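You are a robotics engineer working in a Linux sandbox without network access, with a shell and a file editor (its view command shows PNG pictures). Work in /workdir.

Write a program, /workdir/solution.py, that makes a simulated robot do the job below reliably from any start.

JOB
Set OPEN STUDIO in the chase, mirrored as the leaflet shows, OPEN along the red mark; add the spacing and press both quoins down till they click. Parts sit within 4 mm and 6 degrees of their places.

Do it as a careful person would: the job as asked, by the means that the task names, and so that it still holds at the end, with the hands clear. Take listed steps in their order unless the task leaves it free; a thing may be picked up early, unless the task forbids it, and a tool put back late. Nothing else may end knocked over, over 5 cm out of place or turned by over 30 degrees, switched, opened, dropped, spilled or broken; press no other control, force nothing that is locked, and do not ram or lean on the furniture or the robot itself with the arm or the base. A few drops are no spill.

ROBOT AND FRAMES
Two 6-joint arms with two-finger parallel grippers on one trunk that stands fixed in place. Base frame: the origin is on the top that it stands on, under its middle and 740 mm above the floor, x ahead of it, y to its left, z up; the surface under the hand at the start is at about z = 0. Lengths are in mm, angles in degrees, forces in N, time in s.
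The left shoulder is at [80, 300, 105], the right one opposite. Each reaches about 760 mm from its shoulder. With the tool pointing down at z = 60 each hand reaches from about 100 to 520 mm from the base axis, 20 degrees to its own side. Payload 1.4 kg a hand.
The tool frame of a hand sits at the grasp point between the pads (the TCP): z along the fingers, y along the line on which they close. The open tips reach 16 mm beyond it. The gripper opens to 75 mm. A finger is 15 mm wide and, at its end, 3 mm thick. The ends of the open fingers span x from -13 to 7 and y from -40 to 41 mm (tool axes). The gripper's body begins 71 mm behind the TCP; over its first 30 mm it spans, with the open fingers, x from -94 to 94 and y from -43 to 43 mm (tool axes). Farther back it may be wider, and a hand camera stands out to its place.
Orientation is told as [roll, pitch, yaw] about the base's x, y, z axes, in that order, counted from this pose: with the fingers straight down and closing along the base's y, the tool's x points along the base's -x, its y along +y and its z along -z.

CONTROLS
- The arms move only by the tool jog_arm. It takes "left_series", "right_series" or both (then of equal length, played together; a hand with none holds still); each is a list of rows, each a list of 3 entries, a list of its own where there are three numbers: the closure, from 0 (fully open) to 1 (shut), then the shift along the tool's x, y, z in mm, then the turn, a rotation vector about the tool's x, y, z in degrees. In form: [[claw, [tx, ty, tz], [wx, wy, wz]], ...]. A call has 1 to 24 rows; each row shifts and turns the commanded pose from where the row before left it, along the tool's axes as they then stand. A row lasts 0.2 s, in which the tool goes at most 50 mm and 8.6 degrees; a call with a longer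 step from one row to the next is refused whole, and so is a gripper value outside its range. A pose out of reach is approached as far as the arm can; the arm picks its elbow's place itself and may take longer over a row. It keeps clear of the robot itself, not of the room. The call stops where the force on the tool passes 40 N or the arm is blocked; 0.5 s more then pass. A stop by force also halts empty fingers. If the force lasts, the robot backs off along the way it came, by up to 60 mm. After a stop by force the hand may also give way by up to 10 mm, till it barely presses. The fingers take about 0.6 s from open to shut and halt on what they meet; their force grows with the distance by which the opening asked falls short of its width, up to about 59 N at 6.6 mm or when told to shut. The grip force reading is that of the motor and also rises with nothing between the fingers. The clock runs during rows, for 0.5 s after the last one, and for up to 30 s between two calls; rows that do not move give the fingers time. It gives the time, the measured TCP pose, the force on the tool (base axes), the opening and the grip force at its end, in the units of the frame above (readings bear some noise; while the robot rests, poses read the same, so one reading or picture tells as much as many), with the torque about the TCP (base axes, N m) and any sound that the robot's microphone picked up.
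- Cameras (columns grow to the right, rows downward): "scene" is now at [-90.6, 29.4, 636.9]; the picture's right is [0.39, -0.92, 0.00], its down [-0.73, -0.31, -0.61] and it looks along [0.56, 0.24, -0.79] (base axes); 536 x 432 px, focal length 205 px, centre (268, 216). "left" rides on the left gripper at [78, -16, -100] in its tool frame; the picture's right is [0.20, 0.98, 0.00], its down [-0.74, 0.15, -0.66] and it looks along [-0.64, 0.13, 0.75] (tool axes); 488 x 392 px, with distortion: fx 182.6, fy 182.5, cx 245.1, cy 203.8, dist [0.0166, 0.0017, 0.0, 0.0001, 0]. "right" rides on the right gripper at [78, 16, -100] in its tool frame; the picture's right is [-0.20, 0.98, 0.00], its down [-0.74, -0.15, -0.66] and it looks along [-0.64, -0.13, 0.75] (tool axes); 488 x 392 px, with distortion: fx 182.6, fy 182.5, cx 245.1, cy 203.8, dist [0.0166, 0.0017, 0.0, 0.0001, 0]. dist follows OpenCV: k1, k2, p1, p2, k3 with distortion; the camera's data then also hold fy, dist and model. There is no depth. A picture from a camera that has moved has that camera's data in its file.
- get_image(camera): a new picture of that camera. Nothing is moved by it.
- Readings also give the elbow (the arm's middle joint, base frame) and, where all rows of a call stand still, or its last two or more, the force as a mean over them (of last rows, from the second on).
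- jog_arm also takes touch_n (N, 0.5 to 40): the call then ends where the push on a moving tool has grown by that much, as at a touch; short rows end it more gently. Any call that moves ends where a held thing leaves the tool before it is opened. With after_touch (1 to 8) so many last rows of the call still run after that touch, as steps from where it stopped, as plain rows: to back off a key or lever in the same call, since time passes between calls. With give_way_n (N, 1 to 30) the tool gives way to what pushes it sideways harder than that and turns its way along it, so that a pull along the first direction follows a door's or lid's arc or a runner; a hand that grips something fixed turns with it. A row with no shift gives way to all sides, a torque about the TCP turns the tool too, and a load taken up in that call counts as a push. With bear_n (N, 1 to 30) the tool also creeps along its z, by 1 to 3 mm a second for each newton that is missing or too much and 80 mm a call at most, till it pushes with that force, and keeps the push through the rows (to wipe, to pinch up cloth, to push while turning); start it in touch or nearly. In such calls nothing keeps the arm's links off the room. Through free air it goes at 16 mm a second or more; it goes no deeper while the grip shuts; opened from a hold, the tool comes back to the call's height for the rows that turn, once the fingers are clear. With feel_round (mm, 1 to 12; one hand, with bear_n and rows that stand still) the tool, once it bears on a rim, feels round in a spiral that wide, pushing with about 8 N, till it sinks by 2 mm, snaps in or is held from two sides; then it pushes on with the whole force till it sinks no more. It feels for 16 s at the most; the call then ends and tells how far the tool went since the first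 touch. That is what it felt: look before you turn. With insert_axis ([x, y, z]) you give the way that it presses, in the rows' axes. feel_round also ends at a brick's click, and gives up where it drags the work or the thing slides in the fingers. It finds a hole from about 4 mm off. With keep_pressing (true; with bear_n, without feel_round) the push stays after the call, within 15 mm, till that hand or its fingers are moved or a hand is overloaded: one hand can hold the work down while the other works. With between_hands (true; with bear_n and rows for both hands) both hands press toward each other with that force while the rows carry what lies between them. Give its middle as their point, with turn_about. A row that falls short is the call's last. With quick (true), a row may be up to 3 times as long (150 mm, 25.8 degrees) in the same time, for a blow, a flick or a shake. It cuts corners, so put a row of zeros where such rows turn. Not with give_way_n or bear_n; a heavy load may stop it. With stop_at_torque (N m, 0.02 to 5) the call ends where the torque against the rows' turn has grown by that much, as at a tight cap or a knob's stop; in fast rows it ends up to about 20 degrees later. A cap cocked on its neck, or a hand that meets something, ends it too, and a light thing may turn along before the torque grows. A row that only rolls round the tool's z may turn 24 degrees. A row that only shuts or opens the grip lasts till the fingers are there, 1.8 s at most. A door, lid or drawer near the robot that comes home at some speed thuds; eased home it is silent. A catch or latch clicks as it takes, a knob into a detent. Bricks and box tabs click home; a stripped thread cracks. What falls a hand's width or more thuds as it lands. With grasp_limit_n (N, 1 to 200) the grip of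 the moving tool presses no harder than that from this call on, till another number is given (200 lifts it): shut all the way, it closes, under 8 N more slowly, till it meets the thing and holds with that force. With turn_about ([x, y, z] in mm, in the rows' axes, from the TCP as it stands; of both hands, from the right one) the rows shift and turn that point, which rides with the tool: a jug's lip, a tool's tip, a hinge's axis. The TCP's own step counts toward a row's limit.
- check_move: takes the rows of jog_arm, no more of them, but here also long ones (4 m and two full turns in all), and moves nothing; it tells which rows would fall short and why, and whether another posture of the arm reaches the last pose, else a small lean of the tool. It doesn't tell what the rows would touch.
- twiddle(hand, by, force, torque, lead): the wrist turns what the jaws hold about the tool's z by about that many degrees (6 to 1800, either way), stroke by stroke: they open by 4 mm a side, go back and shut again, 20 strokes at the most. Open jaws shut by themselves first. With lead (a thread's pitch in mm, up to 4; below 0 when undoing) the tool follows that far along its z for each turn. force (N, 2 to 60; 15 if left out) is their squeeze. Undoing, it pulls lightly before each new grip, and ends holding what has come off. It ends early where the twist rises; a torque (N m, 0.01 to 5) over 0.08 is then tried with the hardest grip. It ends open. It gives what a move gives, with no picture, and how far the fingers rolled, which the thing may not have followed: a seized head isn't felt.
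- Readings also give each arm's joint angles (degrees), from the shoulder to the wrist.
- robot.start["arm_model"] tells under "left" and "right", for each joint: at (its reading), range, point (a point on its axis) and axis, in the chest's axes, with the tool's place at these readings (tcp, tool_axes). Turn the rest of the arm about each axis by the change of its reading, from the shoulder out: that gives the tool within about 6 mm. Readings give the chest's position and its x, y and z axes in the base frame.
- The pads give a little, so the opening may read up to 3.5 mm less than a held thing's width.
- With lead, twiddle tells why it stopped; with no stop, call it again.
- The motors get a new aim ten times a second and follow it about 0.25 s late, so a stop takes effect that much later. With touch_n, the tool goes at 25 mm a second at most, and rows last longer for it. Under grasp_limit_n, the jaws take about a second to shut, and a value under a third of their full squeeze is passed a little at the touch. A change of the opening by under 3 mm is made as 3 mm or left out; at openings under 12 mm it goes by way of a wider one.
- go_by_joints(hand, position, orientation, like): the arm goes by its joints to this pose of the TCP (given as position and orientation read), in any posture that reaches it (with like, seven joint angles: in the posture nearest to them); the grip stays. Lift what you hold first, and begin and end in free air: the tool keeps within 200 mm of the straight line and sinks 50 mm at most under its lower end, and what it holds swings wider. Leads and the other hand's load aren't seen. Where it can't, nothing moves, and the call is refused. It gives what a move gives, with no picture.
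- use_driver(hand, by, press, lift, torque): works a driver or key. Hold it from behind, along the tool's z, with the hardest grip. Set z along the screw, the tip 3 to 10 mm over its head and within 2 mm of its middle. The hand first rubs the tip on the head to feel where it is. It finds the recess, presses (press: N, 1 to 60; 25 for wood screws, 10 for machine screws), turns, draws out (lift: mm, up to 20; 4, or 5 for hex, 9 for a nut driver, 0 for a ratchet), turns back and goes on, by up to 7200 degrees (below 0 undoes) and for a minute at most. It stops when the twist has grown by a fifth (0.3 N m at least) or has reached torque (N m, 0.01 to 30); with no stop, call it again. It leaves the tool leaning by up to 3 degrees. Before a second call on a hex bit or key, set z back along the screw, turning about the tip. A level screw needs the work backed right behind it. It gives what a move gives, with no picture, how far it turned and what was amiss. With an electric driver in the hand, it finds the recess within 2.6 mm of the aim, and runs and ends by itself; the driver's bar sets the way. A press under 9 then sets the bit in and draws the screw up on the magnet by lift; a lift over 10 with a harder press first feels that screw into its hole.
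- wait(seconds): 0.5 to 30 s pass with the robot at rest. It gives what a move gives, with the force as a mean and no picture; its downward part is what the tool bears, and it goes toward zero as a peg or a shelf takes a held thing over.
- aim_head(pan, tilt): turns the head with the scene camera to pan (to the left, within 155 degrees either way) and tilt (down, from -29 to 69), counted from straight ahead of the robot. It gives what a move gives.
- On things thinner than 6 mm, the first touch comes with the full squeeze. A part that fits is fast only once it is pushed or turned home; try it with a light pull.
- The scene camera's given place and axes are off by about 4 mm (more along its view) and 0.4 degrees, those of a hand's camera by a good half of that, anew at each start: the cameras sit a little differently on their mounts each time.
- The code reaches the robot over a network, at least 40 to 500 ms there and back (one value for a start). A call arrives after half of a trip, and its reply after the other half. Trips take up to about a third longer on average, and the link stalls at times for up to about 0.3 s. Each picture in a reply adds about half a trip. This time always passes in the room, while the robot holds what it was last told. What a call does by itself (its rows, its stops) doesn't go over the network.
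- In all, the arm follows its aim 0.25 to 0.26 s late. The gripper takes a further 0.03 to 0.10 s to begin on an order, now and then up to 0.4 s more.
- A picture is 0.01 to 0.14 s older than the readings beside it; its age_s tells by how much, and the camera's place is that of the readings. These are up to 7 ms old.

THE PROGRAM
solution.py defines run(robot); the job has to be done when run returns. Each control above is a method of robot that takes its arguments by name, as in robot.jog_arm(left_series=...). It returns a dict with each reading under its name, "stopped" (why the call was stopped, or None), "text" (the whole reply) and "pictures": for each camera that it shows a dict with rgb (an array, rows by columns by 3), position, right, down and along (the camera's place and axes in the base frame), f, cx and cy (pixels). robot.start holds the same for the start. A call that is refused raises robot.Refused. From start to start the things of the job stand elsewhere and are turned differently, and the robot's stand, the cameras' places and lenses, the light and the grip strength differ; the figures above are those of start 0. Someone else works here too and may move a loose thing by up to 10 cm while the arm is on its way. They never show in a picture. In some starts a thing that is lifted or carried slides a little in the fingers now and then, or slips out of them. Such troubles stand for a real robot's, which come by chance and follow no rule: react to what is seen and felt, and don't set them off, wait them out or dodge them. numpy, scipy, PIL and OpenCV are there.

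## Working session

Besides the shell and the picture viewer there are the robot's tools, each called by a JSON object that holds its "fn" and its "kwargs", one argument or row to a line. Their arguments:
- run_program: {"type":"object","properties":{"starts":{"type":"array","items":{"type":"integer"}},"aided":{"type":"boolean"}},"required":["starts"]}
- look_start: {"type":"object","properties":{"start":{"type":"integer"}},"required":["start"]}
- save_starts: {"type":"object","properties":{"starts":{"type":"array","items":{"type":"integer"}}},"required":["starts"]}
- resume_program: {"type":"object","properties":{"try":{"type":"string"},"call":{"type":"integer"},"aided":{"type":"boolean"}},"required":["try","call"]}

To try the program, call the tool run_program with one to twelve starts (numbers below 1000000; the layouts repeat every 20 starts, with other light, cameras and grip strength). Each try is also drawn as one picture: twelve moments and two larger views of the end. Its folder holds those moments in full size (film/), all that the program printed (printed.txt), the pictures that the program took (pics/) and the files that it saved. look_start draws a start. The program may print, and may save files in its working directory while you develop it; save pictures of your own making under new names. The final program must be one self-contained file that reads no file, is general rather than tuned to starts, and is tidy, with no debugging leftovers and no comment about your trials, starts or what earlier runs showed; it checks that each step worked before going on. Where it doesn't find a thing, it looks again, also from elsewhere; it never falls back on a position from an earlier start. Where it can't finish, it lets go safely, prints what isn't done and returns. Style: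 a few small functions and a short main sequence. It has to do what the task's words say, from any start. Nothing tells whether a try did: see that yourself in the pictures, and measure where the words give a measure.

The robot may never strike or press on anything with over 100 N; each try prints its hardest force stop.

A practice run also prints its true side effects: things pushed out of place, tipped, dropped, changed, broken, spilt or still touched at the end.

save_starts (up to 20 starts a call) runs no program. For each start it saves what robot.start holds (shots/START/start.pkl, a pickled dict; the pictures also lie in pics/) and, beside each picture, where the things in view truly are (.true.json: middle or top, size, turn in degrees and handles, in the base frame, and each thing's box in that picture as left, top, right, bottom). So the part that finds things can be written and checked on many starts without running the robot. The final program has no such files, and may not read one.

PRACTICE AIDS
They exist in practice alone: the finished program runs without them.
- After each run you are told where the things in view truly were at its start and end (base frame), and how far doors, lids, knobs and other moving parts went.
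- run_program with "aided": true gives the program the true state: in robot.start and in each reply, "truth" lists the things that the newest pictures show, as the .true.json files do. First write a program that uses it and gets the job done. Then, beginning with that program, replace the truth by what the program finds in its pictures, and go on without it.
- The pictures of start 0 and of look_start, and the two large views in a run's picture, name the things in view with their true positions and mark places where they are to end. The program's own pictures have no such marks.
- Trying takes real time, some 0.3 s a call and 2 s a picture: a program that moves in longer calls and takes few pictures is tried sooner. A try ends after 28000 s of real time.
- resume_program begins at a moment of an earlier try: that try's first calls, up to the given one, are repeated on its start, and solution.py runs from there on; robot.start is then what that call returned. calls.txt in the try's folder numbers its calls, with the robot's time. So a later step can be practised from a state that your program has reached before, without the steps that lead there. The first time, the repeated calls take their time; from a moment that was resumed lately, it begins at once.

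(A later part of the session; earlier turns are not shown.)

```bash
cd /workdir && cat src/s1.py src/s2.py src/s3.py
```

```text
"""Sets OPEN STUDIO in the chase, adds the spacing and presses both quoins home.

The left arm does the work. Things are found by fitting models of them to the pictures, and
the same pictures calibrate the arm. Lengths are in mm, angles in degrees, poses are 4x4.
"""
import itertools
import re
from collections import Counter
from contextlib import suppress

import cv2
import numpy as np
from numpy.lib.stride_tricks import sliding_window_view
from scipy.ndimage import gaussian_filter1d, map_coordinates
from scipy.optimize import minimize

cv2.setNumThreads(1)


class Trouble(Exception):
    """A step did not work."""


class NoWay(Trouble):
    """The hand can't get to a pose without touching something."""


# ---------------------------------------------------------------- poses

X, Y, Z = range(3)
norm = np.linalg.norm


def shift(x=0, y=0, z=0):
    T = np.tile(np.eye(4), np.broadcast(x, y, z).shape + (1, 1))
    T[..., X, 3], T[..., Y, 3], T[..., Z, 3] = x, y, z
    return T


def spin(axis, degrees):
    a, i, j = np.radians(degrees), (axis + 1) % 3, (axis + 2) % 3
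    T = np.tile(np.eye(4), np.shape(a) + (1, 1))
    T[..., i, i] = T[..., j, j] = np.cos(a)
    T[..., j, i], T[..., i, j] = np.sin(a), -np.sin(a)
    return T


def twist(d):
    """The pose that a shift d[:3] and a rotation vector d[3:] make."""
    T = shift(*d[:3])
    T[:3, :3] = cv2.Rodrigues(np.radians(np.array(d[3:], float)))[0]
    return T


def untwist(T):
    R = T[:3, :3]
    w = np.array([R[2, 1] - R[1, 2], R[0, 2] - R[2, 0], R[1, 0] - R[0, 1]]) / 2
    return np.r_[T[:3, 3], w * np.degrees(np.arctan2(norm(w), (R.trace() - 1) / 2)) / (norm(w) + 1e-12)]


def between(A, B):
    """B as seen from A."""
    return np.linalg.inv(A) @ B


def carry(T, points):
    return np.asarray(points, float) @ np.swapaxes(T[..., :3, :3], -1, -2) + (T[:3, 3] if T.ndim == 2 else T[..., None, :3, 3])


def adjoint(T):
    """Turns a small motion of a frame into that of T, which rides on the frame."""
    R = T[:3, :3].T
    return np.block([[R, np.radians(R @ np.cross(np.eye(3), T[:3, 3]).T)], [np.zeros((3, 3)), R]])


def grid(*axes):
    return np.stack(np.meshgrid(*axes, indexing="ij"), -1).astype(float)


# ---------------------------------------------------------------- the left arm and its hand

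SHOULDER, WRIST_TO_TCP = np.array([60, 300, 105]), np.array([44, 0, 166.3])
OFFSET, UPPER_ARM, FOREARM, WRIST, BEND = 20, 264, 252.2, 73.9, 13.76
JOINT_LOW, JOINT_HIGH = np.array([-140, -80, 22, -86, -84, -115]), np.array([140, 110, 165, 86, 84, 115])
DOWN = spin(Y, 180)
TIP, WIDEST = 16, 75
# A finger at several heights: z, the x of its back edge, its thickness. Its front lies at x = 6.5.
FINGER = np.array([(TIP, -7, 2.5), (10, -11, 3.3), (5, -14.5, 4.3), (-5, -22, 6), (-15, -29, 8.2), (-30, -39, 15),
                   (-52, -55, 23), (-70, -55, 24)])


def forward(q):
    q = np.moveaxis(q, -1, 0)
    return (shift(*SHOULDER) @ spin(Z, q[0]) @ shift(OFFSET) @ spin(Y, q[1]) @ shift(z=UPPER_ARM)
            @ spin(Y, q[2] - BEND) @ shift(z=FOREARM) @ spin(Y, q[3] + BEND) @ shift(z=WRIST)
            @ spin(X, q[4]) @ spin(Z, q[5]) @ shift(*WRIST_TO_TCP))


def backward(T):
    """The joint angles for a pose of the tool; out of reach the elbow comes out straight."""
    x, y, z = np.moveaxis(T[..., :3, 3] - T[..., :3, :3] @ WRIST_TO_TCP - SHOULDER, -1, 0)
    azimuth = np.arctan2(y, x)
    M = spin(Z, -np.degrees(azimuth)) @ T
    pitch = np.arctan2(M[..., 0, 2], M[..., 2, 2]) % (2 * np.pi)
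    r, z = np.hypot(x, y) - OFFSET - WRIST * np.sin(pitch), z - WRIST * np.cos(pitch)
    elbow = np.arccos(np.clip((r * r + z * z - UPPER_ARM ** 2 - FOREARM ** 2) / (2 * UPPER_ARM * FOREARM), -1, 1))
    shoulder = np.arctan2(r, z) - np.arctan2(FOREARM * np.sin(elbow), UPPER_ARM + FOREARM * np.cos(elbow))
    elbow = elbow + np.radians(BEND)
    return np.degrees(np.stack([azimuth, shoulder, elbow, pitch - shoulder - elbow, -np.arcsin(M[..., 1, 2]),
                                np.arctan2(M[..., 1, 0], M[..., 1, 1])], -1))


def read_pose(reply):
    roll, pitch, yaw = reply["left_orientation"]
    return shift(*reply["left_position"]) @ spin(Z, yaw) @ spin(Y, pitch) @ spin(X, roll) @ DOWN


def finger_points(opening, side):
    return np.array([(x, side * (opening / 2 + y), z) for z, back, thick in FINGER
                     for x in np.linspace(back, 6.5, 3) for y in (0, thick)])


class Calibration:
    """Where the tool truly is for given motor angles: joint offsets and small shifts of base and tool."""
    MEAN = np.r_[np.zeros(10), -0.9, np.zeros(7)]
    SIGMA = np.r_[1, 1, 1.5, 4, 3, 3, 20, 8, 12, .4, .4, .1, 1.5, 1.5, 1.5, .3, .3, .3]

    def __init__(self, values=MEAN):
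        self.values = values
        self.base, self.tool = twist(values[6:12]), twist(values[12:])

    def pose(self, q):
        return self.base @ forward(q + self.values[:6]) @ self.tool

    def joints(self, T):
        return backward(between(self.base, T) @ np.linalg.inv(self.tool)) - self.values[:6]

    def slack(self, T):
        """Degrees left to the nearest joint limit; below 0 where the pose is out of reach."""
        q = self.joints(T)
        return np.min([np.minimum(a - JOINT_LOW, JOINT_HIGH - a).min(-1) for a in (q, backward(T))], 0)


# ---------------------------------------------------------------- models of the things

# Colours of a face that looks up and of one that looks sideways in the shade.
PAINT = {"floor": [(165, 165, 168)] * 2, "steel": [(112, 113, 117), (52, 54, 57)], "red": [(185, 88, 83)] * 2,
         "board": [(120, 120, 120), (75, 75, 75)], "table": [(130, 105, 83)] * 2, "paper": [(200, 198, 180)] * 2,
         "wood": [(178, 148, 95), (115, 84, 48)], "ink": [(72, 69, 66), (45, 42, 38)],
         "brass": [(200, 180, 100), (95, 70, 30)], "rib": [(140, 128, 80), (50, 40, 22)],
         "blank": [(132, 102, 82), (70, 54, 43)], "reglet": [(205, 190, 155), (130, 104, 70)],
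         "blue": [(90, 128, 176), (28, 42, 68)]}
BOARD_TOP, FLOOR, WALL, INSIDE = 9, 4.6, 16, (85, 66)


def shades(paint):
    """The colours of an upward and a sideways face, with the latter in the shade and in the light."""
    top, side = np.array(PAINT[paint], "f")
    return np.r_[top, top], np.r_[side, .3 * side + .65 * top]


def rectangle(a, b, x=0, y=0):
    return [(x - a, y - b), (x + a, y - b), (x + a, y + b), (x - a, y + b)]


def arc(x, y, a, b, start, end, n=9, squareness=1):
    t = np.radians(np.linspace(start, end, n))
    u, v = (np.sign(w) * np.abs(w) ** squareness for w in (np.cos(t), np.sin(t)))
    return list(zip(x + a * u, y + b * v))


def edge_points(lines, step=2):
    """Rows of a point and a direction along straight lines."""
    rows = []
    for a, b in np.array(lines, float):
        n = max(1, round(norm(b - a) / step))
        rows += [np.r_[a + (b - a) * (i + .5) / n, (b - a) / norm(b - a)] for i in range(n)]
    return np.array(rows)


def ring(polygon, z):
    return [((*a, z), (*b, z)) for a, b in zip(polygon, polygon[1:] + polygon[:1])]


class Shape:
    """Painted boxes, the edges worth looking for, and flat marks at one level."""

    def __init__(self, boxes, lines, marks=(), level=0, ink="ink", step=2):
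        self.boxes = [(np.array(lo, float), np.array(hi, float), shades(paint)) for lo, hi, paint in boxes]
        self.edges = edge_points(lines + [line for mark in marks for line in ring(mark, level)], step)
        self.half = np.max([hi for _, hi, _ in self.boxes], 0)
        self.radius, self.level, self.ink, self.mask = norm(self.half) + 3, level, shades(ink), None
        if marks:
            self.half[Z] = max(self.half[Z], level)
            self.mask = np.zeros((self.half[[Y, X]] * 16).astype(int) + 3, np.uint8)
            cv2.fillPoly(self.mask, [((mark + self.half[:2]) * 8 + 1.5).astype(np.int32) for mark in map(np.array, marks)], 1)
        self.solids = [(lo, hi) for lo, hi, _ in self.boxes] if len(boxes) > 2 else [(-self.half, self.half)]


def block(size, paint, marks=(), relief=0, taper=(0, 0), step=2, ink="ink"):
    """A box about its middle, with marks standing out of its top and a foot narrowed by the taper."""
    a, b, c = np.array(size) / 2
    c0, c1, fa, fb = -c + 5 * any(taper), c - relief, a - taper[X], b - taper[Y]
    boxes = [((-a, -b, c0), (a, b, c1), paint)] + any(taper) * [((-fa, -fb, -c), (fa, fb, c0), paint)]
    lines = ring(rectangle(fa, fb), -c) + ring(rectangle(a, b), c1) + [((*p, c0), (*p, c1)) for p in rectangle(a, b)]
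    ends = [(p, q) for p, q in lines if p[X] == q[X]] * 2 * bool(40 < a < 100)
    return Shape(boxes, lines + ends, marks, c, ink, step)


def chase_shape(a=99, b=80):
    u, v = INSIDE
    walls = [((-a, -b, 0), (-u, b, WALL)), ((u, -b, 0), (a, b, WALL)), ((-a, -b, 0), (a, -v, WALL)), ((-a, v, 0), (a, b, WALL))]
    lines = ring(rectangle(u, v), FLOOR) + ring(rectangle(u + .3, v + .3), WALL) + ring(rectangle(a, b), WALL) + ring(rectangle(a, b), 0)
    return Shape([((-u, -v, 0), (u, v, FLOOR), "floor")] + [(*wall, "steel") for wall in walls], lines,
                 [rectangle(50, 4.8, 0, 73.8)], WALL + .2, "red", 3)


# Each letter's block width and its outlines as printed; on the block they are mirrored.
H, K = 18.7, 12.5
LETTERS = {
    "I": (13, [rectangle(3.2, H)]),
    "T": (25, [[(-10.5, H), (10.5, H), (10.5, K), (3.2, K), (3.2, -H), (-3.2, -H), (-3.2, K), (-10.5, K)]]),
    "E": (24, [[(-10, H), (10, H), (10, K), (-3.5, K), (-3.5, 3.2), (7, 3.2), (7, -3.2), (-3.5, -3.2), (-3.5, -K),
                (10, -K), (10, -H), (-10, -H)]]),
    "N": (31, [[(-13.5, H), (-6.3, H), (7, -6), (7, H), (13.5, H), (13.5, -H), (6.3, -H), (-7, 6), (-7, -H), (-13.5, -H)]]),
    "O": (30, [arc(0, 0, 13, H, 0, 345, 24, .85), arc(0, 0, 6.7, K, 0, 340, 18, .85)]),
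    "D": (28, [[(-12, -H), (-12, H)] + arc(-2, 0, 14, H, 90, -90, 13, .85),
               [(-5.5, -K), (-5.5, K)] + arc(-2, 0, 7.8, K, 90, -90, 11, .85)]),
    "P": (27, [[(-5, -4.6), (-5, -H), (-11.5, -H), (-11.5, H)] + arc(0, 7, 11.5, 11.7, 90, -90),
               [(-5, 1.6), (-5, K)] + arc(0, 7, 5.2, 5.5, 90, -90, 7)]),
    "U": (29, [[(-12.5, H)] + arc(0, -7, 12.5, 11.7, 180, 360) + [(12.5, H), (6, H)] + arc(0, -7, 6, 5.5, 360, 180, 7) + [(-6, H)]]),
    "S": (26, [arc(0, 8, 11, 10.7, 12, 250, 11) + arc(0, -8, 4.6, 4.5, 70, -168, 8) + arc(0, -8, 11, 10.7, -168, 70, 11)
               + arc(0, 8, 4.6, 4.5, 250, 12, 8)])}
RIBS = [rectangle(.5, 5.5, x) for x in (-10, -5, 0, 5, 10)]
SHAPES = {name: block((width, 42, 23), "wood", [[(-x, y) for x, y in line] for line in lines], 2.5)
          for name, (width, lines) in LETTERS.items()}
SHAPES.update({"blank": block((20, 42, 18), "blank"), "reglet": block((153, 13, 18), "reglet"),
               "blue bar": block((153, 17, 18), "blue"),
               "long quoin": block((110, 16, 21), "brass", RIBS, .4, (0, 2), ink="rib"),
               "short quoin": block((85, 16, 21), "brass", RIBS, .4, (0, 2), ink="rib"),
               "chase": chase_shape(), "board": block((640, 272, BOARD_TOP), "board", step=8),
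               "leaflet": block((420, 2, 297), "paper", step=10), "table": block((4000, 4000, 2), "table", step=4000)})


class Thing:
    """A model at the pose T; score tells how much of its outline the pictures last confirmed."""

    def __init__(self, kind, T, gauged=False):
        self.kind, self.shape, self.T, self.gauged, self.score = kind, SHAPES[kind], T, gauged, 0

    def at(self, T):
        return Thing(self.kind, T, self.gauged)

    @property
    def place(self):
        return self.T[:3, 3]


TABLE = Thing("table", shift(z=-1))


# ---------------------------------------------------------------- fitting models to pictures

CHANNELS = np.array([[.45, .45, .45], [1, 0, -1], [-1, 2, -1]], "f").T
STEP, SPAN, GRAIN = .5, 5, .012
WINDOW = np.exp(-.5 * (np.arange(-SPAN, SPAN + 1) / 3.5) ** 2).astype("f")


def sample(image, uv, mode=cv2.INTER_LINEAR):
    shape = uv.shape[:-1] + image.shape[2:]
    if not uv.size:
        return np.zeros(shape, image.dtype)
    uv = uv.astype("f").reshape(len(uv), -1, 2)
    return cv2.remap(image, uv[..., 0], uv[..., 1], mode).reshape(shape)


def tints(rgb):
    """Lightness, warmth and yellowness on a scale on which the light only shifts them."""
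    return np.log(rgb + 8) @ CHANNELS


class View:
    """A picture and its camera's pose T; a hand's picture also knows the motor angles q."""

    def __init__(self, picture, T=None, q=None):
        if T is None:
            T = shift(*picture["position"])
            u, _, v = np.linalg.svd(np.array([picture["right"], picture["down"], picture["along"]]).T)
            T[:3, :3] = u @ v
        self.T, self.q, self.rgb = T, q, cv2.GaussianBlur(picture["rgb"].astype("f"), (0, 0), .5)
        self.focal = np.array([picture["f"], picture.get("fy", picture["f"])])
        self.centre, self.bend = np.array([picture["cx"], picture["cy"]]), picture.get("dist", (0, 0))
        self.colours = self.rgb @ CHANNELS
        self.free = np.pad(np.ones(np.array(self.rgb.shape[:2]) - 4, np.uint8), 2)

    def hide_hand(self, tool, opening):
        hand = np.zeros_like(self.free)
        for side in (-1, 1):
            uv = self.project(carry(tool, finger_points(opening, side)))[0]
            cv2.fillConvexPoly(hand, cv2.convexHull(uv.round().astype(np.int32)), 1)
        self.grey = np.median(tints(self.rgb[hand > 0]), 0)
        hand[int(self.project(carry(tool, [6.5, 0, -45]))[0][1]):] = 1
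        self.free &= 1 - cv2.dilate(hand, np.ones((5, 5), np.uint8))

    def hide(self, thing):
        uv = grid(*[np.arange(0, n, 4) + 1.5 for n in self.free.shape])[..., ::-1]
        clear = cast(self.T[:3, 3], self.rays(uv).reshape(-1, 3), [thing])[0].reshape(uv.shape[:2]) > 1e8
        self.free &= cv2.resize(cv2.erode(clear.astype(np.uint8), None), self.free.shape[::-1])

    def stretch(self, xy):
        r2 = np.minimum((xy * xy).sum(-1, keepdims=True), 9)
        return 1 + self.bend[0] * r2 + self.bend[1] * r2 * r2

    def project(self, points):
        P = (points - self.T[:3, 3]) @ self.T[:3, :3]
        xy = P[..., :2] / np.maximum(P[..., 2:], 1)
        return self.centre + self.focal * xy * self.stretch(xy), P[..., 2]

    def rays(self, uv):
        xy = seen = (uv - self.centre) / self.focal
        for _ in range(3):
            xy = seen / self.stretch(xy)
        return np.concatenate([xy, np.ones_like(xy[..., :1])], -1) @ self.T[:3, :3].T

    def shows(self, points):
        uv, depth = self.project(points)
        return (depth > 20) & (sample(self.free, uv, cv2.INTER_NEAREST) > 0)

    def merit(self, thing):
        """How large and how whole a thing appears."""
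        sight = self.T[:3, 3] - thing.place
        whole = self.shows(carry(thing.T, grid([-1, 0, 1], [-1, 0, 1], [1]).reshape(-1, 3) * thing.shape.half)).mean()
        return whole ** 3 * self.focal[0] * max(sight[Z], 0) / (sight @ sight)


def cast(eye, rays, things):
    """The depth met along each ray, and the colour in the shade and in the light."""
< truncated lines 338-678 >
...f.loose = [part for part in self.loose if part not in hidden]
        for part in hidden:
            kinds = [kind for kind in self.missing() if kind in LETTERS] or [part.kind]
            kind = min(kinds, key=lambda kind: abs(LETTERS[kind][0] - LETTERS[part.kind][0]))
            self.loose.append(part if kind == part.kind else Thing(kind, part.T))

    def forget(self, part):
        """Gives up a loose part that was not as it seemed; what is found at its place later is trusted less."""
        self.loose.remove(part)
        self.letdowns.append(part.place)

    def trust(self, part):
        return part.score + .2 * legible(part) - .12 * sum(norm(part.place - place) < 20 for place in self.letdowns)

    def ground(self, points):
        """The height of the table, the board or the chase's floor under points."""
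        inside = (np.abs(local(self.chase, points)[..., :2]) < INSIDE).all(-1)
        return np.where(inside, self.chase.place[Z] + FLOOR, BOARD_TOP * (beyond(self.board, points) < 0))

    def move_chase(self, T):
        for part in self.forme.values():
            part.T = T @ between(self.chase.T, part.T)
        self.chase.T = T

    def room(self, poses, points, but=None):
        """The gap, up to FAR, between any thing and points that ride on each of the poses."""
        if len(poses) > 500:
            return np.concatenate([self.room(some, points, but) for some in np.array_split(poses, 2)])
        P = carry(poses, points)
        cells = np.clip((P[..., :2] - PLAN[0, 0, :2]) / CELL + .5, 0, np.array(self.heap.shape) - 1).astype(int)
        gaps = np.minimum(P[..., Z] - self.heap[cells[..., X], cells[..., Y]], FAR)
        for x, y, radius, height in self.posts:
            if (np.hypot(poses[:, X, 3] - x, poses[:, Y, 3] - y) < radius + 250).any():
                gaps = np.minimum(gaps, np.maximum(np.hypot(P[..., X] - x, P[..., Y] - y) - radius, P[..., Z] - height))
        gaps = np.minimum(gaps, box_gap(local(self.leaflet, P), (-216, -7, -160), (216, 60, 154)))
        things = [thing for thing in self.scene()[:-1] if thing is not but]
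        low = P[..., Z] < max(corners(thing)[:, Z].max() for thing in things) + FAR
        P, low_gaps = P[low], gaps[low]
        for thing in things:
            near = np.flatnonzero(np.abs(P[:, X] - thing.place[X]) < thing.shape.radius + FAR)
            near = near[np.abs(P[near, Y] - thing.place[Y]) < thing.shape.radius + FAR]
            for lo, hi in thing.shape.solids:
                low_gaps[near] = np.minimum(low_gaps[near], box_gap(local(thing, P[near]), lo, hi))
        gaps[low] = low_gaps
        return gaps.min(-1)


# ---------------------------------------------------------------- finding the things in pictures

# The least and the most warmth and yellowness that a part shows against the grey of the fingers.
HUES = {"blank": ((.2, -.1), (.55, 0)), "reglet": ((-.15, -.01), (.45, .25)), "blue bar": ((-1.5, -.2), (-.3, .2)),
        **dict.fromkeys(QUOINS, ((-.15, -.01), (.72, .52))), **dict.fromkeys(LETTERS, ((.1, .04), (.68, .34)))}


def best_views(thing, views, count=3):
    merits = np.array([view.merit(thing) for view in views])
    return [views[i] for i in np.argsort(-merits)[:count] if merits[i] >= merits.max() / 4]


def fit_along(part, views, scene, sigma, axes, doubt=.002):
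    """Like fit, but gives a new part, and also tries a bar farther along its length, at a loss of score by the mm."""
    steps = (0, -8, 8, -16, 16, -26, 26) if part.kind in BARS and abs(part.T[Z, X]) < .5 else (0,)
    tries = [part.at(part.T @ shift(step)) for step in steps]
    for moved in tries:
        fit(moved, views, [thing for thing in scene if thing is not part], sigma, axes)
    return max(tries, key=lambda moved: moved.score - doubt * norm(moved.place - part.place))


def stain(part, view):
    """How much the colour in the place of a part's top speaks against it."""
    points = carry(part.T, grid(*[np.linspace(-.7, .7, 6)] * 3).reshape(-1, 3) * part.shape.half)
    points[:, Z] = points[:, Z].max() if levelled(part.T)[1] < 10 else points[:, Z]
    if view.shows(points).sum() < 20:
        return 0
    hue = (tints(sample(view.rgb, view.project(points[view.shows(points)])[0]).mean(0)) - view.grey)[1:]
    return min(np.abs(hue - np.clip(hue, *HUES[part.kind])) @ (1, 4), .2)


def refit(part, views, bench):
    """Fits a loose part freely, then again as resting flat if it nearly does."""
    fit(part, views, bench.scene(), (6, 6, 2.5, 6, 6, 8))
    turned, angle = levelled(part.T)
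    flat = set_down(part.kind, *part.place[:2], turned, bench.ground(part.place))
    part.flat = angle < (9 if part.kind not in BARS or abs(turned[Z, X]) > .5 else 3.5) and abs(flat.place[Z] - part.place[Z]) < 4
    if part.flat or np.ptp(bench.ground(corners(part))) == 0 and beyond(bench.chase, corners(part)).min() > 3:
        flat.flat = True
        if fit(flat, views, bench.scene(), (3, 3, .1, .2, .2, 4), scales=(3, 2, 2, 1.5, 1, 1)) > part.score - .1 or part.flat:
            part = flat
    part.score -= np.mean([stain(part, view) for view in views])
    return part


def worth(part):
    """How much speaks for a part: the outline that the pictures confirm, and resting as parts mostly do."""
    upright = abs(part.T[Z, Z]) > .7 if part.shape.mask is None else part.T[Z, Z] > .7
    return part.expected * (part.score - .48 - .03 * (not upright) - .02 * (not part.flat))


def likeliest(options, views, bench):
    """The best of several fitted parts; those at the same place are judged by the same views, each view by itself."""
    best = max(options, key=worth)
    rivals, views = [part for part in options if overlap(part, best) and part.score > best.score - .2], best_views(best, views)
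    for part in rivals:
        copies = [part.at(part.T) for _ in views]
        for copy, view in zip(copies, views):
            fit(copy, [view], bench.scene(), (2, 2, .3, .3, .3, 1), scales=(2, 1.5, 1))
        part.expected = sum(copy.expected for copy in copies)
        part.score = sum(copy.expected * (copy.score - stain(copy, view)) for copy, view in zip(copies, views)) / part.expected
    return max(rivals, key=worth)


def faces(kind, upright):
    axis, plain = X if kind in BARS else Y, SHAPES[kind].mask is None
    on_end = [spin(X + Y - axis, 90)] * (kind not in BARS or kind in QUOINS)
    return [np.eye(4)] if upright else [spin(axis, 90)] + [spin(axis, -90), spin(axis, 180)] * (not plain) + on_end


def guesses(kinds, spot, bench, upright):
    """The ways in which parts may stand, or else lie, at a spot; near the board's edge they may lean on it."""
    board = bench.board
    u, v, _ = local(board, spot)
    outward = (0, np.sign(u), 0) if abs(u) - board.shape.half[X] > abs(v) - board.shape.half[Y] else (-np.sign(v), 0, 0)
    lean = twist(np.r_[0, 0, 0, 22 * board.T[:3, :3] @ outward])
    for kind in kinds:
        yaws = range(0, 180, 5) if kind in BARS else range(0, 360 if kind in LETTERS else 180, 15)
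        for face, yaw in itertools.product(faces(kind, upright), yaws):
            yield set_down(kind, *spot[:2], spin(Z, yaw) @ face, bench.ground(spot))
            if -12 < beyond(board, spot) < 32 and kind not in BARS:
                yield set_down(kind, *spot[:2], lean @ spin(Z, yaw) @ face, 0)


def sure(part):
    return legible(part) and part.score > .74


def identify(kinds, spot, views, bench):
    """The part of one of these kinds that best explains the pictures near a spot."""
    paint, tried = "board" if bench.ground(spot) else "table", []
    for bars, upright in ((False, True), (True, True), (True, False), (False, False)):
        options, picked = list(guesses([kind for kind in kinds if (kind in BARS) == bars], spot, bench, upright)), []
        if options and not any(sure(part) and part.kind != "I" for part in tried):
            view = max(views, key=lambda view: sum(view.merit(option) for option in options[:36:9]))
            for option in search(view, options, *((65, 2.6) if bars else (22, 1.7)), paint)[:40]:
                if len(picked) < 4 and not any(p.kind == option.kind and norm(p.T[:3, :3] - option.T[:3, :3]) < .8 for p in picked):
                    picked.append(option)
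            tried += [refit(option, best_views(option, views), bench) for option in picked]
    return likeliest(tried, views, bench)


def lookalikes(part, kinds):
    """The parts that would fill nearly the same space as this one."""
    axis, up = X if part.kind in BARS else Y, np.abs(part.T[Z, :3]).argmax()
    below = part.T[:3, up] * np.sign(-part.T[Z, up])
    for kind in kinds:
        marked = SHAPES[kind].mask is not None
        for roll, flip in itertools.product(range(0, 360 if marked else 180, 90), (0, 180)[:1 + (kind in LETTERS)]):
            turn = spin(axis, roll) @ spin(Z, flip)
            change = np.abs(turn[:3, :3]) @ SHAPES[kind].half - part.shape.half
            if np.abs(change).max() < 6:
                yield Thing(kind, shift(*-below * change[up]) @ part.T @ turn)


def colour_map(views, bench):
    """Lightness, warmth and yellowness over the plan, as they stand out from their surroundings."""
    points = PLAN + np.multiply.outer(bench.ground(PLAN) + 11, (0, 0, 1))
    total, weights = 0, 1e-20
    for view in views:
        sight = view.T[:3, 3] - points
        sharp = view.shows(points) * (view.focal[0] * sight[..., Z] / (sight * sight).sum(-1))
        weight = (sharp * (sharp > .25))[..., None] ** 2
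        total, weights = total + weight * tints(sample(view.rgb, view.project(points)[0])), weights + weight
    seen = weights[..., 0] > 1e-9
    colours = total / weights
    colours = np.where(seen[..., None], colours - np.median(colours[seen], 0), 0) * (100, 150, 500)
    around = cv2.medianBlur(np.clip(colours + 128, 0, 255).astype(np.uint8), 31) - 128.
    return cv2.GaussianBlur((colours - around) / (100, 150, 500) * seen[..., None], (0, 0), 1.3)


def outline_map(kind, views, bench):
    """Where over the plan the outline of a small plain part shows best, tile by tile."""
    clue = np.zeros(PLAN.shape[:2])
    for spot in PLAN[::20, ::20].reshape(-1, 3):
        options = [set_down(kind, *spot[:2], spin(Z, yaw), bench.ground(spot)) for yaw in range(0, 180, 20)]
        if beyond(bench.board, spot) < 220:
            for view in [view for view in best_views(options[0], views, 2) if view.merit(options[0]) > .2]:
                part = search(view, options, 50, 2, "board" if bench.ground(spot) else "table")[0]
                cells = covers(part, 0)
                clue[cells] = np.maximum(clue[cells], part.score / .15 - norm(PLAN[cells] - part.place, axis=1) / 100)
    return clue


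def peaks(clue, found):
    """The spots of the plan where a clue is strongest, away from the parts found so far."""
    for _ in range(24):
        for part in found:
            clue[covers(part, 8)] = 0
        if clue.max() < 1:
            break
        spot = PLAN[np.unravel_index(clue.argmax(), clue.shape)]
        clue[norm(PLAN - spot, axis=2) < 18] = 0
        yield spot


def find_parts(views, bench):
    """Candidates for the missing parts, best first, from wherever their colours or outlines stand out."""
    light, warm, yellow = np.moveaxis(colour_map(views, bench), -1, 0)
    free = (cv2.blur(bench.heap, (7, 7)) < 1) & (REACH < 680) & (REACH > 90) & (norm(PLAN, axis=2) > 70) & (beyond(bench.board, PLAN) < 220)
    free &= ~covers(bench.leaflet, 8) & (covers(bench.chase, 8) <= bool(bench.forme))
    known, found = bench.scene()[:-3], []
    for part in known:
        free &= ~covers(part, 8)
    for group, clue in [(["blue bar"], -warm / .25), ([*LETTERS, *QUOINS, "reglet"], yellow / .06),
                        (["reglet", *QUOINS], light / .25), (["blank"], None)]:
        wanted = Counter({kind: count for kind, count in bench.missing().items() if kind in group})
        if wanted:
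            for spot in peaks(free * (outline_map("blank", views, bench) if clue is None else clue), found):
                kinds = list(wanted - Counter(part.kind for part in found if sure(part) or part.score > .75 and part.kind not in LETTERS))
                if not kinds or sum(part.kind in group and (part.kind in BARS or not unread(part)) and min(part.score, bench.trust(part)) > .7 for part in found) >= wanted.total():
                    break
                part = identify(kinds, spot, views, bench)
                rivals = [other for other in known + found if overlap(part, other) or overlap(other, part)]
                if part.score > .5 and not set(rivals) & set(known) and worth(part) > sum(map(worth, rivals)):
                    found[:] = [other for other in found if other not in rivals] + [part]
    return sorted(found, key=bench.trust, reverse=True)


def find_chase(view, board, guess, reach, turn):
    """The chase, up to so many mm and degrees from a guess at its pose."""
    guesses = [Thing("chase", shift(*guess[:2, 3], BOARD_TOP) @ levelled(guess)[0] @ spin(Z, a)) for a in range(-turn, turn, 6)]
    chase = search(view, guesses, reach, 5, "board")[0]
    fit(chase, [view], [board, TABLE], (10, 10, .5, 1, 1, 5))
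    return chase


def find_board(view):
    """The board, with its y axis pointing away from the arm."""
    middle = view.T[:3, 3] - view.T[:3, Z] * view.T[Z, 3] / view.T[Z, Z]
    board = search(view, [set_down("board", *middle[:2], spin(Z, a), 0) for a in range(0, 180, 4)], 250, 8, "table")[0]
    fit(board, [view], [TABLE], (15, 15, .1, .1, .1, 5))
    return board.at(board.T @ spin(Z, 180 * (board.T[:3, Y] @ (board.place - SHOULDER) < 0)))


def find_leaflet(view, board):
    """The leaflet, which leans behind the board."""
    leaflet = Thing("leaflet", board.T @ shift(0, 260, 131) @ spin(X, -25.5))
    for reach in (150, 60, 30):
        middle = shift(*leaflet.place)
        leaflet = search(view, [leaflet.at(middle @ spin(Z, a) @ between(middle, leaflet.T)) for a in np.linspace(-.1, .1, 9) * reach], reach, 6, "table")[0]
    fit(leaflet, [view], [board, TABLE], (15, 15, .1, .1, .1, 4))
    return leaflet


def find_heaps(view):
    """Heights over the plan for large yellow heaps such as a rag."""
    rgb = sample(view.rgb, view.project(PLAN + (0, 0, 8))[0])
    yellow = tints(rgb)[..., 2]
    yellow = (yellow - np.median(yellow)) * view.shows(PLAN)
    disc = lambda mm: cv2.getStructuringElement(cv2.MORPH_ELLIPSE, (mm // CELL | 1,) * 2)
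    mask = (yellow > .24) | (yellow > .05) & (rgb[..., 0] > 245)
    mask = cv2.morphologyEx(mask.astype(np.uint8), cv2.MORPH_CLOSE, disc(12))
    core = cv2.erode(mask, disc(60)) & (cv2.blur(yellow.astype("f"), (15, 15)) > .24)
    mask = cv2.morphologyEx(mask & cv2.dilate(core, disc(170)), cv2.MORPH_OPEN, disc(36))
    for contour in cv2.findContours(mask, cv2.RETR_EXTERNAL, cv2.CHAIN_APPROX_SIMPLE)[0]:
        cv2.fillConvexPoly(mask, cv2.convexHull(contour), 1)
    return np.minimum(1.3 * CELL * cv2.distanceTransform(mask, cv2.DIST_L2, 3), 80)
```

```bash
cd /workdir && sed -n 76,289p src/s2.py
```

```text
def cast(eye, rays, things):
    """The depth met along each ray, and the colour in the shade and in the light."""
    depth, colour = np.full(len(rays), 1e9, "f"), np.zeros((len(rays), 6), "f")
    unit = rays / norm(rays, axis=1, keepdims=True)
    for thing in things:
        shape, middle, R = thing.shape, thing.place - eye, thing.T[:3, :3]
        gap = middle @ middle - shape.radius ** 2
        near = np.flatnonzero(unit @ middle > (np.sqrt(gap) if gap > 0 else -np.inf))
        if not len(near):
            continue
        start, way = -middle @ R, (R.T @ rays[near].T + 1e-9).astype("f")
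        for lo, hi, (top, side) in shape.boxes:
            t0, t1 = ((corner - start).astype("f")[:, None] / way for corner in (lo, hi))
            entry = np.minimum(t0, t1)
            t = entry.max(0)
            hit = (t > 0) & (t < np.maximum(t0, t1).min(0)) & (t < depth[near])
            depth[near[hit]] = t[hit]
            colour[near[hit]] = (side + np.abs(R[Z, :, None]) * (top - side))[entry[:, hit].argmax(0)]
        if shape.mask is not None and start[Z] > shape.level:
            t = (shape.level - start[Z]) / way[Z]
            cell = (start[:2] + (t * way[:2]).T + shape.half[:2]) * 8 + 1.5
            cell = np.clip(cell, 0, np.array(shape.mask.shape[::-1]) - 1).astype(int)
            hit = (shape.mask[cell[:, Y], cell[:, X]] > 0) & (t > 0) & (t < depth[near] + .01)
            depth[near[hit]], colour[near[hit]] = t[hit], shape.ink[1] + abs(R[Z, Z]) * (shape.ink[0] - shape.ink[1])
    return depth, colour.reshape(-1, 2, 3)


class Outline:
    """The edge points of a thing that a view shows, and the colour steps expected across them."""

    def __init__(self, view, thing, scene):
        self.view, self.thing, eye = view, thing, view.T[:3, 3]
        scene = [thing] + [other for other in scene if other is not thing]
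        edges = thing.shape.edges[view.shows(carry(thing.T, thing.shape.edges[:, :3]))]
        rays = carry(thing.T, edges[:, :3]) - eye
        length = norm(rays, axis=1)
        self.edges = edges[cast(eye, rays / length[:, None], scene)[0] > length - 1]
        across = self.place(np.arange(-SPAN - 4, SPAN + 4) + .5)
        colours = cast(eye, view.rays(across).reshape(-1, 3), scene)[1].reshape(*across.shape[:2], 2, 3) @ CHANNELS
        colours = gaussian_filter1d(colours, .95 / STEP, axis=1, mode="nearest")[:, 3:-3]
        self.steps = np.diff(colours, axis=1) / (colours[..., :1].mean(1, keepdims=True) + 25) / STEP
        self.power = np.einsum("ntlc,t->nl", self.steps ** 2, WINDOW)

    def place(self, offsets):
        """Pixels across each edge point; notes its weight and how it moves with the thing."""
        T = self.thing.T
        points = carry(T, self.edges[:, :3])
        uv = self.view.project(points)[0]
        flow = (self.view.project(points[:, None] + .1 * T[:3, :3].T)[0] - uv[:, None]) * 10
        along = np.einsum("nk,nkj->nj", self.edges[:, 3:], flow)
        size = norm(along, axis=1) + 1e-9
        normal = along[:, ::-1] * (1, -1) / size[:, None]
        moves = np.einsum("nkj,nj->nk", flow, normal)
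        self.weight, self.moves = np.minimum(size, 1), np.c_[moves, np.radians(np.cross(self.edges[:, :3], moves))]
        return uv[:, None] + normal[:, None] * (offsets * STEP)[:, None]

    def likeness(self, reach):
        """How well the picture matches each edge point, at every shift across it up to reach pixels."""
        k = round(reach / STEP)
        across = self.place(np.arange(-SPAN - 1 - k, SPAN + 1 + k) + .5)
        colours = sample(self.view.colours, across)
        light = sliding_window_view(colours[..., 0], 2 * SPAN + 2, axis=1).mean(-1) + 25
        steps = np.diff(colours, axis=1) / STEP
        windows = sliding_window_view(steps, 2 * SPAN + 1, axis=1)
        both = np.array([np.einsum("ndct,ntc->nd", windows, self.steps[:, :, i] * WINDOW[:, None]) for i in (0, 1)]) / light
        seen = sliding_window_view((steps ** 2).sum(2), 2 * SPAN + 1, axis=1) @ WINDOW / light ** 2
        free = sample(self.view.free, across[:, SPAN:-SPAN - 1], cv2.INTER_NEAREST)
        return (2 * both / (self.power.T[..., None] + seen + GRAIN)).max(0) * free, np.arange(-k, k + 1) * STEP

    def pull(self, scale):
        """Normal equations of the motion of the thing that lays its edges on the picture's."""
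        likeness, offsets = self.likeness(2.5 * scale)
        votes = np.maximum(likeness, 0) ** 6 * np.exp(-.5 * (offsets / scale) ** 2) + 1e-9
        votes /= votes.sum(1, keepdims=True)
        miss, strength = votes @ offsets, np.maximum((votes * likeness).sum(1), 0)
        weight = self.weight * strength ** 2 / (scale ** 2 + (miss / .6) ** 2)
        return self.moves.T @ (self.moves * weight[:, None]), self.moves.T @ (weight * miss) * 1.2

    def tally(self):
        """How much of the outline the picture confirms, and how much there is to confirm."""
        likeness = self.likeness(STEP)[0].max(1).clip(0)
        return np.array([likeness @ self.weight, (self.power / (self.power + GRAIN)).max(1) @ self.weight])


def fit(thing, views, scene, sigma, axes=np.eye(4), scales=(4, 3, 3, 2, 2, 1.5, 1, 1, 1)):
    """Moves a thing onto its edges, by about sigma (along and about the axes) at most; gives its score."""
    first, turn = thing.T, np.kron(np.eye(2), between(axes, thing.T)[:3, :3])
    prior = turn.T @ np.diag(1 / np.square(sigma)) @ turn
    for i, scale in enumerate(scales):
        if i % 3 == 0:
            outlines = [Outline(view, thing, scene) for view in views]
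        pulls = [outline.pull(scale) for outline in outlines]
        thing.known = sum((H for H, _ in pulls), np.zeros((6, 6)))
        pull = sum(b for _, b in pulls) - prior @ untwist(between(first, thing.T))
        thing.T = thing.T @ twist(np.linalg.solve(thing.known + prior, pull))
    confirmed, thing.expected = sum((outline.tally() for outline in outlines), np.array([0, 2.]))
    thing.score = confirmed / thing.expected
    return thing.score


def slopes(colours):
    """A plan view's colour gradients along both axes, strong ones levelled."""
    colours = cv2.GaussianBlur(colours, (0, 0), 1)
    x, y = (cv2.Sobel(colours, -1, i, 1 - i) / (colours[..., :1] + 25) for i in (0, 1))
    size = np.sqrt((x * x + y * y).sum(2, keepdims=True) + .3)
    return x / size, y / size


def search(view, guesses, reach, cell, ground):
    """Slides each guess up to reach over a plan view of the picture; gives them back, best first."""
    eye, middle = view.T[:3, 3], guesses[0].place + (0, 0, 10)
    k, m = int(reach / cell), int(max(guess.shape.radius for guess in guesses) / cell) + 8
    plan = middle + grid(*[np.arange(-k - m, k + m + 1) * cell] * 2, [0])[:, :, 0]
    shown = cv2.erode(view.shows(plan).astype("f"), np.ones((5, 5)))[..., None]
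    seen = [s * shown for s in slopes(sample(view.colours, view.project(plan)[0]))]
    energy = sum(s * s for s in seen).sum(2)
    rays = plan[k:k + 2 * m + 1, k:k + 2 * m + 1] - eye
    found = []
    for guess in guesses:
        depth, colour = cast(eye, rays.reshape(-1, 3), [guess])
        colour[depth > 1e8] = PAINT[ground][0]
        body = cv2.dilate((depth < 1e8).reshape(rays.shape[:2]).astype(np.uint8), np.ones((5, 5)))
        x, y, w, h = cv2.boundingRect(body)
        model = [s[y:y + h, x:x + w] for s in slopes(colour[:, 0].reshape(rays.shape) @ CHANNELS)]
        area = np.s_[y:y + h + 2 * k, x:x + w + 2 * k]
        both = sum(cv2.matchTemplate(s[area], t, cv2.TM_CCORR) for s, t in zip(seen, model))
        clutter = cv2.matchTemplate(energy[area], body[y:y + h, x:x + w].astype("f"), cv2.TM_CCORR)
        score = 2 * both / (sum((t * t).sum() for t in model) + clutter + 10)
        i, j = np.unravel_index(score.argmax(), score.shape)
        found.append(guess.at(shift((i - k) * cell, (j - k) * cell) @ guess.T))
        found[-1].score = score[i, j]
    return sorted(found, key=lambda thing: -thing.score)


def finger_mount(views, mount, opening):
    """The camera's pose in the tool frame, set right by the fingers' outline in the views."""
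    slope = [norm(np.dstack([cv2.Sobel(view.rgb, -1, i, 1 - i) for i in (0, 1)]), axis=2) for view in views]
    outline = np.median([s / (s + 150) for s in slope], 0)
    ridge = [(6.5, thick, z) for z, _, thick in FINGER[1:-1]]
    lines = [((-8.2, 0, 14), (-38.1, 0, -28))] * 2 + [((-4, .5, 17.1), (3, .5, 17.1))] * 4 + list(zip(ridge, ridge[1:]))
    points = edge_points(lines)[:, :3] + (0, opening / 2, 0)
    points, view, d = np.r_[points, points * (1, -1, 1)], views[0], np.zeros(3)
    for blur in (3, 1.5, .7):
        image = cv2.GaussianBlur(outline, (0, 0), blur)
        d = minimize(lambda d: -map_coordinates(image, view.project(carry(view.T @ np.linalg.inv(mount), points - d))[0].T[::-1], order=1).mean(),
                     d, method="Nelder-Mead", options={"initial_simplex": d + np.eye(4, 3) * blur, "xatol": .03}).x
    return shift(*d) @ mount


def swing_onto(view, things, scene, pivot):
    """Turns a badly known camera about a pivot till the things' outlines fall on the picture's."""
    outlines = [Outline(view, thing, scene) for thing in things]
    likeness = np.vstack([np.maximum(o.likeness(30)[0], 0) ** 2 * o.weight[:, None] for o in outlines])
    moves = np.vstack([-o.moves @ adjoint(between(pivot, o.thing.T))[:, 3:] for o in outlines])
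    if len(moves):
        turns = grid(*[np.arange(-7.2, 7.3, .8)] * 3).reshape(-1, 3)
        columns = np.clip(np.round((turns @ moves.T + 30) / STEP), 0, likeness.shape[1] - 1).astype(int)
        score = cv2.dilate(likeness.astype("f"), np.ones((1, 11)))[np.arange(len(moves)), columns].sum(1)
        view.T = pivot @ twist(np.r_[0, 0, 0, turns[score.argmax()]]) @ between(pivot, view.T)


def align(view, things, scene, sigma, scales):
    """Moves a camera, by about sigma at most, till the things' outlines fall on the picture's."""
    first, prior = view.T, np.diag(1 / np.square(sigma))
    for i, scale in enumerate(scales):
        if i % 3 == 0:
            outlines = [Outline(view, thing, scene) for thing in things]
        A, b = prior, -prior @ untwist(between(first, view.T))
        for outline in outlines:
            (H, pull), J = outline.pull(scale), -adjoint(between(view.T, outline.thing.T))
            A, b = A + J.T @ H @ J, b + J.T @ pull
        view.T = view.T @ twist(np.linalg.solve(A, b))


def sightings(views, things, scene, scales):
    """Each thing's pose in each camera that shows it well, and how exactly it is known."""
    for (i, view), (j, thing) in itertools.product(enumerate(views), enumerate(things)):
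        if view.merit(thing) > .25 or thing.kind in ("chase", "board"):
            seen, others = thing.at(thing.T), [other for other in scene if other is not thing]
            if fit(seen, [view], others, (4, 4, 4, 2, 2, 2), scales=scales) > .35 and seen.expected > 25:
                blur = np.diag(np.square([.3] * 3 + [10 / thing.shape.radius] * 3))
                yield i, j, between(view.T, seen.T), np.linalg.inv(3 * np.linalg.inv(seen.known + 1e-6 * np.eye(6)) + blur)


def calibrate(calibration, mount, views, things, scene, scales):
    """Adjusts the arm's calibration, the cameras and the things together to what the views show.

    Each thing is held to its pose `rest` by its `sigma`. The scene camera is views[0].
    """
    seen, n = list(sightings(views, things, scene, scales)), len(calibration.values)
    sigma = np.concatenate([calibration.SIGMA, [4, 4, 6, .4, .4, .4]] + [[.5] * 3 + [.12] * 3] * (len(views) - 1)
                           + [thing.sigma for thing in things])
    x, poses = np.zeros(len(sigma)), [thing.rest for thing in things]
    x[:n] = calibration.values - calibration.MEAN
    for step in range(10):
        arms = [Calibration(calibration.MEAN + x[:n] + d) for d in np.eye(n + 1, n, -1) * 1e-3]
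        nudges = [twist(d) for d in x[n:].reshape(-1, 6)]
        hands = [[arm.pose(view.q) @ mount for arm in arms] for view in views[1:]]
        levers = [np.zeros((6, n))] + [np.array([untwist(between(Ts[0], T)) for T in Ts[1:]]).T * 1e3 for Ts in hands]
        for view, T, nudge in zip(views, [views[0].given] + [Ts[0] for Ts in hands], nudges):
            view.T = T @ nudge
        for thing, T, nudge in zip(things, poses, nudges[len(views):]):
            thing.T = T @ nudge
        A, b = np.diag(1 / sigma ** 2), -x / sigma ** 2
        for i, j, T, known in seen:
            expected, J = between(views[i].T, things[j].T), np.zeros((6, len(x)))
            J[:, n + 6 * i:][:, :6], J[:, n + 6 * (len(views) + j):][:, :6] = -adjoint(expected), np.eye(6)
            J[:, :n] = -adjoint(expected) @ levers[i]
            miss = untwist(between(expected, T))
            weight = known / (1 + miss @ known @ miss / (12 + 5000 * .2 ** step))
            A, b = A + J.T @ weight @ J, b + J.T @ weight @ miss
        x = x + np.linalg.solve(A, b)
    return arms[0]
```

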